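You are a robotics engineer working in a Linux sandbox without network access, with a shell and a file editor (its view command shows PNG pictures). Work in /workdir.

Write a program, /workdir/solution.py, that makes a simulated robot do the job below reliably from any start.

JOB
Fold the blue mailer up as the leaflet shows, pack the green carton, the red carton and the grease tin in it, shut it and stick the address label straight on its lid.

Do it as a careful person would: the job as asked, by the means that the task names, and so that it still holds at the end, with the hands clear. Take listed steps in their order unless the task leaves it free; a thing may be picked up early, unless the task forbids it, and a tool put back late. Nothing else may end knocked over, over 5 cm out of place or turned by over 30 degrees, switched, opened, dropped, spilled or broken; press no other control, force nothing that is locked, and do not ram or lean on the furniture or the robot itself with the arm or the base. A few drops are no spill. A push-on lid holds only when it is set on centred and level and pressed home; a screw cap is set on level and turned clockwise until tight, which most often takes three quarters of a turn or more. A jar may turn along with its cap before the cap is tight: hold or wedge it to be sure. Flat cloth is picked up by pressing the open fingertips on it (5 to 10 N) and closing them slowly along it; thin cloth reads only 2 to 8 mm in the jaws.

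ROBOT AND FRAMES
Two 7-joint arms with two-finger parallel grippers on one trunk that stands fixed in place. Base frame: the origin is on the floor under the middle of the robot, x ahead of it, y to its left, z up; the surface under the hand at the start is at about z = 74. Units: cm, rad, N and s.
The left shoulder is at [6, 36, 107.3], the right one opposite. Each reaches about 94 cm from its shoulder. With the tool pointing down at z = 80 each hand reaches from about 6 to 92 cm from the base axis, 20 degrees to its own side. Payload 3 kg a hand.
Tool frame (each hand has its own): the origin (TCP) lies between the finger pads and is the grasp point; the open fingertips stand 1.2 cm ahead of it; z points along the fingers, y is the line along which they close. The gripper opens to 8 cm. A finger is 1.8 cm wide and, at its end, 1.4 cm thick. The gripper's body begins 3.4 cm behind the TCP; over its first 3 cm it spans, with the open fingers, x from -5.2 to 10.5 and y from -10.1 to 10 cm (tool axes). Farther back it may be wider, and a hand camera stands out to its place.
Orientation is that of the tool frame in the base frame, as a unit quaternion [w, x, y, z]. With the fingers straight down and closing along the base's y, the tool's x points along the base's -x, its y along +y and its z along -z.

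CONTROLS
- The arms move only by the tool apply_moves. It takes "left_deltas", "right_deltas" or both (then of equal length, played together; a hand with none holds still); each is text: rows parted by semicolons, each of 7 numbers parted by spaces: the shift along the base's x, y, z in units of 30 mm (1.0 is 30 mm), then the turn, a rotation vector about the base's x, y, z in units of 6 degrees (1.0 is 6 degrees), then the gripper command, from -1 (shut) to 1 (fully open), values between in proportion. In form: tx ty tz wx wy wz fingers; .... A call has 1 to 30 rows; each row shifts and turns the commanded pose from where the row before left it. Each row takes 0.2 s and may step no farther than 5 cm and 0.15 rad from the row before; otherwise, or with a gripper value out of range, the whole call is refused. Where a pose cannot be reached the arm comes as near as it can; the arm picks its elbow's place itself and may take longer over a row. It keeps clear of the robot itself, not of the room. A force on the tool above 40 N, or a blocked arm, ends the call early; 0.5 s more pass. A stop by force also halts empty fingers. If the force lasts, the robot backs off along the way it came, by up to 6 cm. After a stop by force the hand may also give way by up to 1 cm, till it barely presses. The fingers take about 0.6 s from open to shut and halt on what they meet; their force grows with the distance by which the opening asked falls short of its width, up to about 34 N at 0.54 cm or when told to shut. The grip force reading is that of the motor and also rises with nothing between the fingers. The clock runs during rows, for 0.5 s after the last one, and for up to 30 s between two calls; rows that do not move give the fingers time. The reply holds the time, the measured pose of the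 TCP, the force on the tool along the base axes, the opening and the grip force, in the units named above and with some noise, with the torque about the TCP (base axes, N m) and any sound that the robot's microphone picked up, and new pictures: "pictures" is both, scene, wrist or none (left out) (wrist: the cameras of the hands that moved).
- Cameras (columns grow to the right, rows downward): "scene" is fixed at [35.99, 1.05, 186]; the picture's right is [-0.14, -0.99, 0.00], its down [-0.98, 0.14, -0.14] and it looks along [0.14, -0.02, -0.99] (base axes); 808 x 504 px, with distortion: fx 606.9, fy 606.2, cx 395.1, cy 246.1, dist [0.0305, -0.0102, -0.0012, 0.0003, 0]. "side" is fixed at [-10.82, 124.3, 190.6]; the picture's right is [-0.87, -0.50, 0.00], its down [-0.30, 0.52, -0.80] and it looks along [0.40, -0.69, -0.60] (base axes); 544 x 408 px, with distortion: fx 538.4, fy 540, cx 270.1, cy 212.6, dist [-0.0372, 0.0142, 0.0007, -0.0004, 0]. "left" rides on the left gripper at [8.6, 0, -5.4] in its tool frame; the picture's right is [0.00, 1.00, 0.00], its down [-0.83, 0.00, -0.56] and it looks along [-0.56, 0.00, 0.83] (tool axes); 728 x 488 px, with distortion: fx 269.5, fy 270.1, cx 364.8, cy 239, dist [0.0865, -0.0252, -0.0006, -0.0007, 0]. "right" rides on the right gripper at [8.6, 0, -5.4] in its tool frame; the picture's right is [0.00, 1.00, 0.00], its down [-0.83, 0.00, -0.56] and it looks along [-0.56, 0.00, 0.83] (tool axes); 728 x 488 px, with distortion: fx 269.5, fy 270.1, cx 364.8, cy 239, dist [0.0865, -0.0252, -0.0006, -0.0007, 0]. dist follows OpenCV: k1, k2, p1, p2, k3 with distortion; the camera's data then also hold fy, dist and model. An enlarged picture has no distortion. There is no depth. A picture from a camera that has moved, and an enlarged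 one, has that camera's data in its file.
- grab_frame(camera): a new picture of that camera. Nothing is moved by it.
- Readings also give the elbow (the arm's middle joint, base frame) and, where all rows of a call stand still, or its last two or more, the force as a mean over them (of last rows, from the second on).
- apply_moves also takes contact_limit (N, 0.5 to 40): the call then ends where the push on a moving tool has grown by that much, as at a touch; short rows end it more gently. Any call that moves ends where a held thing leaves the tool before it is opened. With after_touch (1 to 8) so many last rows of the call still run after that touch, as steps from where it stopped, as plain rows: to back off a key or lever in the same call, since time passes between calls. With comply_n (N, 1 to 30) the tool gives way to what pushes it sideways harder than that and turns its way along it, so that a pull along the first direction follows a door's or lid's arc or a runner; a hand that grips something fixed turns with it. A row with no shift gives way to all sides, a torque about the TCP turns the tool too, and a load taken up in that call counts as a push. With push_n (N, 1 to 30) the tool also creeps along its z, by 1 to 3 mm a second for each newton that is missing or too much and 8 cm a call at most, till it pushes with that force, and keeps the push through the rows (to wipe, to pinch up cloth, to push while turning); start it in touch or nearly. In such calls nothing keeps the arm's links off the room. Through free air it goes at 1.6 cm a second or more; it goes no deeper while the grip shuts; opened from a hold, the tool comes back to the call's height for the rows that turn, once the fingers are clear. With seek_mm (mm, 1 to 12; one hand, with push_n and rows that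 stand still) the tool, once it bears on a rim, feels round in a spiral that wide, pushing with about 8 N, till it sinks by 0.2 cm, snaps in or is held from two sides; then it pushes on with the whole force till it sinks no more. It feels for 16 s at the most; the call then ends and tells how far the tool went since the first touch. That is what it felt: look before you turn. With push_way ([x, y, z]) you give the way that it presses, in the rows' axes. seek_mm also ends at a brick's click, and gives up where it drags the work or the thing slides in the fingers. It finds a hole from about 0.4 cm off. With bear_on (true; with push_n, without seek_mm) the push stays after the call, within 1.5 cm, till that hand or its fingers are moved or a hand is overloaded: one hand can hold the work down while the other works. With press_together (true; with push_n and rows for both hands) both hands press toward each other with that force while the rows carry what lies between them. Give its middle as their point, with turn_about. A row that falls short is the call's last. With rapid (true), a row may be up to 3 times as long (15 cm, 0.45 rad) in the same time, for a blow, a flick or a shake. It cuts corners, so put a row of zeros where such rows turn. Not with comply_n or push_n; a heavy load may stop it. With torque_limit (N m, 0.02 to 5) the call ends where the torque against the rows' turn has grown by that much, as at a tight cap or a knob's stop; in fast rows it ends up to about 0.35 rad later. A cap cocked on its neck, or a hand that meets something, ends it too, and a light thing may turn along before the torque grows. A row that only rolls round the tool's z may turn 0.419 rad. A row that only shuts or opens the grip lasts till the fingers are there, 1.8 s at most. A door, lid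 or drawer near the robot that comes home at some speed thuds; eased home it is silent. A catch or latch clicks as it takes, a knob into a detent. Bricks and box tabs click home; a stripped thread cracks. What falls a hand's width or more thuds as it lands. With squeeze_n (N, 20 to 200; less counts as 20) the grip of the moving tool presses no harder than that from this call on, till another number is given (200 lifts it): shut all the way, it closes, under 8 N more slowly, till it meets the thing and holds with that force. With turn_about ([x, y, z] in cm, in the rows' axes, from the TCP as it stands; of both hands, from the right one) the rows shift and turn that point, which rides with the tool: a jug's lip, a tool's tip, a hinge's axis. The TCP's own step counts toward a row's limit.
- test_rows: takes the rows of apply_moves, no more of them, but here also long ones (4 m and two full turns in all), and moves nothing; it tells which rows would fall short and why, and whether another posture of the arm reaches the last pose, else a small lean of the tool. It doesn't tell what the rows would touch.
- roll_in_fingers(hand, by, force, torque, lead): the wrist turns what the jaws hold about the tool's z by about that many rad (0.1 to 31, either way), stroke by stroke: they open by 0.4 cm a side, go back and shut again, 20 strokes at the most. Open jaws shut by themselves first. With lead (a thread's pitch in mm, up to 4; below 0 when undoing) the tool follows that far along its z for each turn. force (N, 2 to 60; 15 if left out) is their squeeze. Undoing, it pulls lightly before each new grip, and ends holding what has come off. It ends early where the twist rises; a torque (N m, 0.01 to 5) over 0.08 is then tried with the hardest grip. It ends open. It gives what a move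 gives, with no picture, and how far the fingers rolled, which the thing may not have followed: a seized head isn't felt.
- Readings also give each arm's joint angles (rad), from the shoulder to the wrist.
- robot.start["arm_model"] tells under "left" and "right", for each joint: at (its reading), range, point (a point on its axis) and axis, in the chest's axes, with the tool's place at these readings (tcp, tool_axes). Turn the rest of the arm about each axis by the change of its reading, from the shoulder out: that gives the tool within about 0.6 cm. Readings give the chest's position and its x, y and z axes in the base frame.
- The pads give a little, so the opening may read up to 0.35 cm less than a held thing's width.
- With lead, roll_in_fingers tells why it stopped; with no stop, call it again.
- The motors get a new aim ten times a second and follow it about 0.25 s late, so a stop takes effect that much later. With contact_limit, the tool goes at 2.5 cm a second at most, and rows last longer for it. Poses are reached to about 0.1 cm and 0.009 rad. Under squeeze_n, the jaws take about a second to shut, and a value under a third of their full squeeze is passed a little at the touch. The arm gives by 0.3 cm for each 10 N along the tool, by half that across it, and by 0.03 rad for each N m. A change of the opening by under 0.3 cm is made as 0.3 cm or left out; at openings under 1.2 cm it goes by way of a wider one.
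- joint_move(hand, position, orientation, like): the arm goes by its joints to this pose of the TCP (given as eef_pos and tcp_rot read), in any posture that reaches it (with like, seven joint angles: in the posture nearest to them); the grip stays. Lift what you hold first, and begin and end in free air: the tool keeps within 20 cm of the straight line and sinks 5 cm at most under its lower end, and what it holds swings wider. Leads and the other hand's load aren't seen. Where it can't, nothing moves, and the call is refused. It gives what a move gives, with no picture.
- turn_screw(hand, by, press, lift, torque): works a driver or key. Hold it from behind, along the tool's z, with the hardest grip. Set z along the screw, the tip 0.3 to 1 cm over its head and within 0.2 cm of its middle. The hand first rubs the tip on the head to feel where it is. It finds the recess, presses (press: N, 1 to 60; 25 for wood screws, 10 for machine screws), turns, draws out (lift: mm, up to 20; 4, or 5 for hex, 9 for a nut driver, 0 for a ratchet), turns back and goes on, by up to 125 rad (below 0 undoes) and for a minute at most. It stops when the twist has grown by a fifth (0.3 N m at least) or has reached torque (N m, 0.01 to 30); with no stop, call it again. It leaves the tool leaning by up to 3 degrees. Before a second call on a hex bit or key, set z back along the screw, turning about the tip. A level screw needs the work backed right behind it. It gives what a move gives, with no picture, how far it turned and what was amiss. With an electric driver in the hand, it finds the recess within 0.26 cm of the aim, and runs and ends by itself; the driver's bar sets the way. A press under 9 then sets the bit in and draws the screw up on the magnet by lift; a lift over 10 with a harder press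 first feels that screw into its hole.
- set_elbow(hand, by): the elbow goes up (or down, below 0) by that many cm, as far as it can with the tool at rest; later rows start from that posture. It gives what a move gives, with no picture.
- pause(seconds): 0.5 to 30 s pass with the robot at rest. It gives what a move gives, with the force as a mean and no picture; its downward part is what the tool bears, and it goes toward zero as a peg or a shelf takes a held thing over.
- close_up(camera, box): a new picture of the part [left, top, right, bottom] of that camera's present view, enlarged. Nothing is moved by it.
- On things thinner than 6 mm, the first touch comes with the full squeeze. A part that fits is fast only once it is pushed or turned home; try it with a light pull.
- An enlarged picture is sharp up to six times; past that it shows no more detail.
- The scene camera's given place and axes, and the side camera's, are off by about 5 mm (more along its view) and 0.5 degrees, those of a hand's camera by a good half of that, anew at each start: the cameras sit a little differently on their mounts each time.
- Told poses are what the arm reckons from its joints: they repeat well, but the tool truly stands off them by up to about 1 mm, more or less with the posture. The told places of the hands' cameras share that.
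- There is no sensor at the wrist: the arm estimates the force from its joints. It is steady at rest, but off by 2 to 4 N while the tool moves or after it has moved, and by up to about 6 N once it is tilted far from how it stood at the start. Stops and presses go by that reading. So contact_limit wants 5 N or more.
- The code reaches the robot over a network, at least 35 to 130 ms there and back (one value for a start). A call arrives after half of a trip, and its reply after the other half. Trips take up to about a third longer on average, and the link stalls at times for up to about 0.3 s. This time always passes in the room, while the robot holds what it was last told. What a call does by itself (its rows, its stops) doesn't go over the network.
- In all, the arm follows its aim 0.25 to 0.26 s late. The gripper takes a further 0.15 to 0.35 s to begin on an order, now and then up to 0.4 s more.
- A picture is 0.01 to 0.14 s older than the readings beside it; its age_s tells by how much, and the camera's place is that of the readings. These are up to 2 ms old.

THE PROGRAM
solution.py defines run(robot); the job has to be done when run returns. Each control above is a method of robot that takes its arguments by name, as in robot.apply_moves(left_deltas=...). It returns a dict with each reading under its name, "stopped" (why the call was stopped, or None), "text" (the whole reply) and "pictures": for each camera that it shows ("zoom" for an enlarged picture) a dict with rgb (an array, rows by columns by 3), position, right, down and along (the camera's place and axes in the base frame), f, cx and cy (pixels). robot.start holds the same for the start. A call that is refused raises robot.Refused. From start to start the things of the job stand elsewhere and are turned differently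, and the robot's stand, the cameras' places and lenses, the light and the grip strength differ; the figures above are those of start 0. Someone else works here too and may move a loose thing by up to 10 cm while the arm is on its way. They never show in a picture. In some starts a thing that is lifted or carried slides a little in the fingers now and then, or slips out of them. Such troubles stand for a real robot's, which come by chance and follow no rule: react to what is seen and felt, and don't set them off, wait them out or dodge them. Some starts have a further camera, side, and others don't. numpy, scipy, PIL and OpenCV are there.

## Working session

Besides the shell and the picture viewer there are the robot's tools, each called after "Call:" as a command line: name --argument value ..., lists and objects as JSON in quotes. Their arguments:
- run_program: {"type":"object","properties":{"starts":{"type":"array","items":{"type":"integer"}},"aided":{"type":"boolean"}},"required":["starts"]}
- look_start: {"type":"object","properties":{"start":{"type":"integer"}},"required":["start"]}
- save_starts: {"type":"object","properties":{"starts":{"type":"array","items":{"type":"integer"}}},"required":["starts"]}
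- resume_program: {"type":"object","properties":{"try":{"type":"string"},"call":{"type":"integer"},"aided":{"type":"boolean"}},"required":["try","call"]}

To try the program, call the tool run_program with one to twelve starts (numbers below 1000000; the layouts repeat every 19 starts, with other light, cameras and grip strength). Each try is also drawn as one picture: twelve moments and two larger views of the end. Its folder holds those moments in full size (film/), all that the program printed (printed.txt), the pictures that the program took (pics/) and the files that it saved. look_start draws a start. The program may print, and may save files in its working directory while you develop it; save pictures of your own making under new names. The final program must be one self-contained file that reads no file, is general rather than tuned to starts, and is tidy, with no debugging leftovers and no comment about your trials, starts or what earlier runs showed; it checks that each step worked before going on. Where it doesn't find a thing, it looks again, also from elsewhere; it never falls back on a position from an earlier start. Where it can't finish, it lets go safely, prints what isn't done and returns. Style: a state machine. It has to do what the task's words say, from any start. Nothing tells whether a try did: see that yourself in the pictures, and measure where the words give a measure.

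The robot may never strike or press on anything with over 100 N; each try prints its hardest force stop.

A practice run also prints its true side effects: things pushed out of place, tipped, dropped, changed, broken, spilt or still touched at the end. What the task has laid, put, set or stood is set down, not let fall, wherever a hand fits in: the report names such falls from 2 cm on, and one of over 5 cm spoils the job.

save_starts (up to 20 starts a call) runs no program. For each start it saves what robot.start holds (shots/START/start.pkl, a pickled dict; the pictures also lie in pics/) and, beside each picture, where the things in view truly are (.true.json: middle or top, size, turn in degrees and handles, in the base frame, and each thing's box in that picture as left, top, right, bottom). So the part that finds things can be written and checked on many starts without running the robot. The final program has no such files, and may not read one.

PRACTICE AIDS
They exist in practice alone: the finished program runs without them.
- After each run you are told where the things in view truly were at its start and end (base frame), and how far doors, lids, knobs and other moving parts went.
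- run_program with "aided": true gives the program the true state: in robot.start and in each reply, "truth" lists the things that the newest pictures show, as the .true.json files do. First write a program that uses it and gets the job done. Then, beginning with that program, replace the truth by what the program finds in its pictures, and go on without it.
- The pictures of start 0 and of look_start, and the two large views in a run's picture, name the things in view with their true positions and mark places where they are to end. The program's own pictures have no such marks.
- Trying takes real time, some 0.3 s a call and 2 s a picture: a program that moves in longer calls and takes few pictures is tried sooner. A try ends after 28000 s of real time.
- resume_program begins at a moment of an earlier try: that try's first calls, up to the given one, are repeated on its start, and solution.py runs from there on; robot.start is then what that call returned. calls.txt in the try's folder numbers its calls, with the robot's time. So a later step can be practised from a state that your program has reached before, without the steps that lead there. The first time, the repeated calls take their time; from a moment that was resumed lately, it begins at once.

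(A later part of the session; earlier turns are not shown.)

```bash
        self.go(frame, [low.shifted(dz=4.5, jaws=5.6, rows=4), low.shifted(dz=6.4, jaws=5.6),
                        low.shifted(0, -6, 11, jaws=5.6), low.shifted(20 + slot.u, -9, 14, jaws=5.6)])
        self.stand_back()
        return 'pick'

    # -------- states: the lid

    def wing(self):
        """Folds a wing of the lid so far that it springs back to just inside the side wall."""
        side = next((side for side in (1, -1) if self.folds[END[side] + ' wing'] < 86), None)
        if not side:
            return 'crease_tuck'
        if self.recentre(6):
            return 'wing'
        name = END[side] + ' wing'
        self.expect('lid', **{name: 93.0})
        frame, _, leave = self.anchor(side)
        now = self.folds[name] - 8 * (self.folds[name] > 20)
        start, last = on_wing(now, 3, gap=1), on_wing(80)
        self.go(frame, [start.shifted(7, 0, 8, rows=1), start.shifted(4, 0, 2, rows=1), start], step=4)
        self.go(frame, [on_wing(angle) for angle in (0, 10, 20, 30, 45, 60, 75, 90, 105, 120, 140, 150, 160)
                        if angle >= now - 5])
        self.arms.wait(8)
        self.go(frame, [on_wing(135), on_wing(110), last, last.shifted(4, -2, 8, R=tool(-90))])
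        self.go(frame, aid=leave)
        self.stand_back()
        return 'wing'

    def crease_tuck(self):
        """Starts the tuck flap's crease in the jaws, so that the flap leans forward."""
        self.expect('lid', 'tuck')
        frame, _, leave = self.anchor(-1)
        now = self.folds['tuck'] * (self.folds['tuck'] > 10)
        self.go(frame, [tips_at((16, 3, 29), tool(-30), 4), tuck_pinch(now, 4, 1, off=5), tuck_pinch(now, 4, 3),
                        tuck_pinch(now, 0, 5)])
        self.hold_card(frame.work, 'tuck flap')
        self.go(frame, [tuck_pinch(angle) for angle in (8, 16, 24, 32, 40, 50) if angle > min(now, 45)])
        self.expect('lid', tuck=25.0)
        self.arms.wait(3)
        self.go(frame, [tuck_pinch(40), tuck_pinch(28), tuck_pinch(25, 4, 4), tuck_pinch(25, 4, 2, off=4)])
        self.go(frame, aid=leave)
        self.stand_back()
        return 'shut'

    def shut(self):
        """Folds the tuck flap down against the lid and, holding both so, swings the lid shut."""
        lid, tuck = self.folds['lid'], self.folds['tuck']
        if lid > 82:
            self.folds.update(SHUT)
            self.tick_off('shut the lid')
            return 'take_label'
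        self.expect(**SHUT)
        astride = lid < 62
        if lid < 18:
            self.fold_tuck()
        elif astride:
            self.take_ridge(lid, tuck)
        else:
            self.approach(-1, on_lid(lid, 6.5).shifted(dz=6))
        for legs in SWING:
            legs = [leg for leg in legs if leg[0] > self.folds['lid'] + 2]
            if legs and astride:
                self.look()
                self.go(self.mailer.facing(-1), [astride_ridge(*leg) for leg in legs])
                self.folds.update(lid=legs[-1][0] - 6.0, tuck=legs[-1][1] + 4.0)
        self.look()
        frame, start = self.mailer.facing(-1), self.folds['lid'] + 7
        self.go(frame, [on_lid(start, 5.5), on_lid(start + 1, 6.5)])
        self.folds.update(lid=start - 6, tuck=178 - start)
        self.look()
        frame = self.mailer.facing(-1)
        self.go(frame, [on_lid(lid, 6.5) for lid in (80, 85, 91, 97) if lid > start])
        self.arms.wait(12)
        self.go(frame, [on_lid(91, 6.5), on_lid(84, 6.5), on_lid(84, 6.5).shifted(dz=8)])
        self.stand_back()
        return 'shut'

    def fold_tuck(self):
        """One finger bears the tuck flap down while the other backs the upright lid."""
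        frame = self.approach(-1, [on_tuck_edge(25, 1, above=9).shifted(du=10), on_tuck_edge(25, 1, above=5)])
        self.go(frame, [on_tuck_edge(25, 2, above=1), on_tuck_edge(25, 3, above=0.2)]
                + [on_tuck_edge(tuck) for tuck in (30, 38, 46, 58, 70, 82)])
        self.go(frame, [astride_ridge(4, tuck, 0, slack) for tuck, slack in ((100, 0.8), (110, 0.5), (118, 0.1))])
        self.folds.update(lid=3.0, tuck=118.0)

    def take_ridge(self, lid, tuck):
        """Gets astride the tuck crease of a lid that has sprung half open."""
        tilt = 10.0
        first = astride_ridge(lid, tuck, tilt, 0.4, 0.7)
        frame = self.approach(-1, first.shifted(dz=7, jaws=8))
        self.go(frame, [first.shifted(dz=2, jaws=8), first]
                + [astride_ridge(lid + 3, tuck + (116 - tuck) * share, tilt, 0, 0.7 + 0.3 * share)
                   for share in (0.2, 0.4, 0.6, 0.8, 1)])
        self.folds['tuck'] = 116.0

    # -------- states: the label

    def is_on_lid(self, label):
        return (np.abs(self.mailer.from_base(label.top)[:2]) < (9, HALF_DEPTH)).all()

    def take_label(self):
        """Pinches the label by the end that stands out from its feeder, and peels it off."""
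        self.expect()
        label = self.eyes.seek(LABEL, self.bench.label.top)
        if label and self.is_on_lid(label):
            return 'smooth_label'
        if not label or abs(label.top[2] - TABLE - FEEDER_TOP) > 1:
            raise Trouble('the label is not seen on its feeder')
        self.go(label_frame(label), tips_at((0, 4, 17), tool(0, -35), 3), **FAST)
        feeder = self.follow_label(label)
        self.go(feeder, [tips_at((0, 2, 16), rot_x(32) @ tool(0, -35), 3), label_pinch(0, -4.6, 11, 58, 3, 1),
                         label_pinch(0, -4.8, 8, 58, 3, 2), label_pinch(0, -4.5, 6.5, 58, 3, 2)], **FAST)
        self.follow_label(label)
        self.go(feeder, [label_pinch(0, v, z, 58, jaws, rows) for v, z, jaws, rows in (
            (-3.4, 6.5, 3, 4), (-3.2, 7.3, 2.2, 4), (-2.7, 8.1, 1.6, 4), (-2.2, 8.8, 1.3, 4))])
        self.go(feeder, label_pinch(0, -2.2, 8.8, 58, 0, 5))
        self.arms.confirm_hold('right', 'label', 0.012, 0.3)
        self.go(feeder, [label_pinch(0, -1.4, 11, 58, 0, 6), label_pinch(0, 2, 16, 58, 0, 8)])
        return 'stick_label'

    def follow_label(self, before):
        """The label's frame, if it is still where it was."""
        label = self.eyes.find(LABEL, before.top, ['right'])
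        if not label or label_frame(label).offset_from(label_frame(before), 4) > 1.2:
            raise Trouble('the label is not where it was')
        return label_frame(label)

    def stick_label(self):
        """Lays the label's free end on the lid, pins it there and lets go of the other end."""
        def pinch(v, z, jaws=0.0, rows=3):
            pose = label_pinch(LABEL_U, v, z, 35, jaws, rows)
            return pose._replace(p=pose.p + pose.R @ shift, R=pose.R @ turn)

        if 'right' not in self.arms.held:
            return 'take_label'
        turn, shift = np.eye(3), np.zeros(3)
        pin = tips_at((LABEL_U, 2.3, RIM), tool(90, 30), 2.4, corner=(0.85, 0, TIP))
        frame = self.approach(1, [label_pinch(LABEL_U, -3, 18, 58, 0, 1), pinch(-3, 15, rows=1)])
        self.go(frame, pinch(-1.45, 12.5), [tips_at((-12, 8, 22), tool(135), 2.4), pin.shifted(0, 3.2, 7)])
        turn, shift = self.eyes.find_held_label('right', 'left')
        frame = self.approach(1, pinch(-1.45, 12.5))
        self.go(frame, [pinch(-1.45, 11.2, rows=5), pinch(-2.1, 10, rows=4)])
        del self.arms.held['right']                             # from here on the glue holds it
        self.go(frame, [pinch(-2.4, 9.1, rows=4), pinch(-2.55, 8.4, rows=4)])
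        self.go(frame, aid=[pin.shifted(dz=1, rows=3), pin.shifted(dz=0.2, rows=3), pin.shifted(dz=-0.35, rows=6)])
        self.go(frame, pinch(-2.55, 8.4, 1.5, 5))
        self.go(frame, [pinch(v, z, 1.5) for v, z in ((-3.05, 8.4), (-3.75, 8.4), (-4.75, 8.4), (-6.5, 8.6))])
        self.go(frame, [pinch(-9, 14, 1.5), tips_at((16, -6, 22), tool(0), 1.5)],
                [pin.shifted(dz=1, rows=3), pin.shifted(dz=7)])
        self.stand_back()
        return 'smooth_label'

    def smooth_label(self):
        """Dabs the label down along its length, and presses the lid home beside it."""
        label = self.label_on_lid()
        dabs = [tips_at((-label.x, label.y + v, RIM), tool(-90), 2.2) for v in (3, 0, -3)]
        frame = self.approach(-1, dabs[0].shifted(dz=7))
        self.go(frame, [dab.shifted(dz=dz, rows=rows) for dab in dabs
                        for dz, rows in ((2, 2), (0.35, 3), (-0.25, 4), (0.35, 3), (2, 2))])
        touch = tips_at((-label.x, -4.1, RIM), tool(-90), 8)
        frame = self.approach(-1, touch.shifted(dz=9))
        self.go(frame, [touch.shifted(dz=4), touch.shifted(dz=0.4, rows=6), touch.shifted(dz=-1.0, rows=5)])
        self.arms.wait(5)
        self.go(frame, [touch.shifted(dz=0.4, rows=4), touch.shifted(dz=9)])
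        self.stand_back()
        return 'inspect'

    def label_on_lid(self):
        """The label's place, turn and height in the mailer's frame."""
        label = self.eyes.seek(LABEL, self.mailer.to_base((LABEL_U, 0, RIM)))
        if not label or not self.is_on_lid(label):
            raise Trouble('the label is not seen on the lid')
        return Stuck(*self.mailer.from_base(label.top), wrap(label.yaw - self.mailer.yaw, -90, 180))

    def inspect(self):
        label = self.label_on_lid()
        if label.z > RIM + 0.35:                                # the lid or the label still stands up
            return 'smooth_label'
        if abs(label.turn) < 6 and abs(label.x) < 5.8 and abs(label.y) < 1.6:
            self.tick_off('stick the label')
        return 'done'

    # -------- states: when something goes wrong

    def recover(self):
        """Takes the hands away, sees how things stand, and goes back to the step."""
        self.withdraw(keep=(*SLOTS, 'label'))
        if self.mailer:
            self.stand_back(in_doubt=True)
        return self.interrupted

    def withdraw(self, keep=()):
        """Sets down and lets go of all but the things to keep, and backs the hands out to their parks."""
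        arms = self.arms
        arms.settle(HANDS)
        for hand, hold in list(arms.held.items()):
            if hold.name not in (*keep, 'tuck flap'):
                with suppress(Trouble):
                    depth = arms.tips(hand)[2] - TABLE - 0.5
                    arms.touch_down(hand, arms.aim[hand].shifted(dz=-depth), max(depth / 30, 0.2))
        ways = {}
        for hand in HANDS:
            here = arms.aim[hand]
            if hand not in arms.held or arms.held[hand].name not in keep:
                here = here.using(min(arms.opening(hand) + 2, 8), 4)
            if self.mailer and arms.tips(hand)[2] < TABLE + 30:
                ways[hand] = way_out(here, self.mailer.facing(1 if hand == 'right' else -1))
        for leg in range(3):
            try:
                arms.move({hand: [way[leg]] for hand, way in ways.items()}, step=2)
            except Trouble:
                arms.settle(HANDS)
        arms.park()
        arms.settle(HANDS)


def run(robot):
    job = Job(robot)
    try:
        job.run()
    finally:
        if job.to_do:
            with suppress(Trouble):
                job.withdraw()
            print('Not done:', ', '.join(job.to_do))
E
python3 - <<'E'
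import sys; sys.path.insert(0,'/workdir/dev')
from ed import sub
s=open('/workdir/dev/f/50_moves.py').read().rstrip('\n')+'''


def way_out(pose, frame):
    """From a pose in the base frame: there, back along the fingers till above the walls, then aside and up."""
    here = frame.take(pose)
    clear = here.shifted(*(-np.clip(10.5 - here.p[2], 3, 8) * here.R[:, 2]), rows=3)
    aside = clear.shifted(np.clip(24 - clear.p[0], 0, 14), 3 * np.sign(clear.p[1] - 4), 10)
    return [frame.place(waypoint) for waypoint in (here, clear, aside)]


def frame_held(pose, grip, frame):
    """Where a thing that had that frame has gone with the hand, from the grip to the pose (base frame)."""
    turn = rotvec(pose.R @ grip.R.T)[2]
    return Frame(*(pose.p + rot_z(turn) @ (frame.origin - grip.p))[:2], frame.yaw + turn)


'''
open('/workdir/dev/f/50_moves.py','w').write(s)
sub('60',"def locked(end):","Stuck = namedtuple('Stuck', 'x y z turn')\n\n\ndef locked(end):")
sub('60','''        self.interrupted = 'square_up'
        self.expect('lid', 'front', floor=0.0, back=78.0)''','''        self.expect('lid', 'front', floor=0.0, back=78.0)''')
sub('60',"                    self.interrupted = state\n","                    self.interrupted = RESUME.get(state, state)\n")
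sub('60',"PATIENCE = 15 ","RESUME = {'back_wall': 'square_up'}            # where a state that was cut short is taken up again\nPATIENCE = 15 ")
sub('34','''        if not LABEL.is_clear(best):
            raise Trouble('the label is not seen in the jaws')
        return''','''        if not LABEL.is_clear(best):
            return np.eye(3), np.zeros(3)
        return''')
E
cat > f/91_truth.py <<'E'
def tframe(n): t = ALL[n]; return Frame(*t['centre'][:2], t['yaw'])
def wrap_method(cls, name):
    def deco(f):
        orig = getattr(cls, name); setattr(cls, name, lambda self, *a, **k: f(orig, self, *a, **k)); return f
    return deco
LASTFIT = [None]
_sight = sight_mailer
def sight_mailer(*a):
    LASTFIT[0] = _sight(*a); return LASTFIT[0]
@wrap_method(Eyes, 'survey')
def _(orig, self):
    absorb(self.arms.now); fresh()
    try: M, B = orig(self)
    finally: T, _ = true_state(FLAT); record('survey', true=fr(T))
    lay = int(np.argmin([np.hypot(M.x - x, M.y - y) for x, y in CENTRES]))
    log('layout', lay, fr(M), 'true', fr(T), 'edge %.1f rear %.1f' % (B.edge, B.rear), fr(B.board.frame), fr(label_frame(B.label)))
    log('CAL', json.dumps({n: [c.cast, *c.mount.round(3)] for n, c in self.cameras.items()}), json.dumps([B.edge, B.rear, fr(B.board.frame), B.label.top.tolist(), B.label.yaw]))
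    return M, B
@wrap_method(Eyes, 'find_mailer')
def _(orig, self, frame, guesses, free, parked):
    fresh()
    try: return orig(self, frame, guesses, free, parked)
    finally:
        b = LASTFIT[0]; M, got = true_state(b.folds)
        record('mailer', prior=fr(frame), folds=guesses[0], guesses=guesses, free=free, true=fr(M), got=got, seen=fr(b.frame), seen_folds=b.folds)
        log('      LOOK', re.sub(r'^look:\d+<|<run.*', '', where()), fr(b.frame), 'd=%.2f s=%.2f' % (b.frame.offset_from(frame), b.share()), 'ERR=%.2f' % b.frame.offset_from(M) if M else '',
            *['%s=%.0f%s' % (SHORT.get(n, n), b.folds[n], '(%.0f)' % got[n] if n in got else '') for n in free], '|', show({n: v for n, v in got.items() if n not in free and abs(v - b.folds[n]) > 5 and n.split()[-1] not in ('top', 'inner')}))
@wrap_method(Rigid, 'find')
def _(orig, self, views, points):
    r = orig(self, views, points); name = next((n for n, s in GOODS.items() if s is self), 'address label'); t = TR.get(name)
    record('find', name=name, near=points.mean((0, 1)).tolist())
    log('      FIND', name, len(views), r and (r.top, round(r.yaw, 1)), t and (t['centre'], t['yaw'], t['tilt'])); PICS.clear(); return r
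@wrap_method(Eyes, 'find_held_label')
def _(orig, self, *a):
    fresh(); turn, shift = orig(self, *a); P = self.arms.pose('right'); t = TR.get('address label'); record('held', p=P.p.tolist(), R=P.R.tolist())
    log('      HELD', rotvec(turn), shift, t and ((t['centre'] - P.p) @ P.R, t['yaw'], t['tilt'])); return turn, shift
@wrap_method(Job, 'label_on_lid')
def _(orig, self):
    r = orig(self); log('      STUCK', vec(*r)); return r
STOP = None
class Halt(BaseException): pass
def _state(name):
    @wrap_method(Job, name)
    def _(orig, self):
        log('== %s' % name, 'call', NC[0])
        log('STATE', json.dumps(dict(state=name, call=NC[0], mailer=fr(self.mailer), folds=self.folds, hoped=self.hoped, to_do=self.to_do, side=self.side, tabs=self.tabs, squeezes=self.squeezes, lean=self.lean, interrupted=self.interrupted, held=self.arms.held, places={k: v.tolist() for k, v in self.places.items()})))
        if name == STOP: raise Halt
        try: return orig(self)
        except Trouble as e: log('TROUBLE', e); raise
for _n in 'survey overhang front_wall square_up back_wall side_wall centre pick place wing crease_tuck shut take_label stick_label smooth_label inspect recover'.split(): _state(_n)
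_run = run
def run(robot):
    try: _run(robot)
    except Halt: pass
    except Exception: log(traceback.format_exc()); print(traceback.format_exc()[-600:])
E
sed -i "s/f.f_code.co_name not in ('go',)/f.f_code.co_name not in ('go', 'run')/" f/90_dev.py
cat > lg.sh <<'E'
#!/bin/bash
# condensed log: looks, states, unusual moves
grep -v '^STATE\|^CAL\|straighten\|^#[0-9]* t=[0-9.]* [a-z_:0-9]* \(| [lr] e0\.[0-6][0-9] F-\?[0-9],-\?[0-9],-\?1\?[0-9] o[0-9.]* el[-0-9,]* \)*$' $1/log.txt | cut -c1-${2:-190}
E
./mk.sh 90_dev.py 91_truth.py; grep -n "Job.__dict__" f/90_dev.py; python3 -c "
import os; os.chdir('/tmp'); exec(open('/workdir/solution.py').read())"
```

```text
13:        if f.f_code.co_name in Job.__dict__ and f.f_code.co_name not in ('go', 'run'): n.append('%s:%d' % (f.f_code.co_name, f.f_lineno))
```

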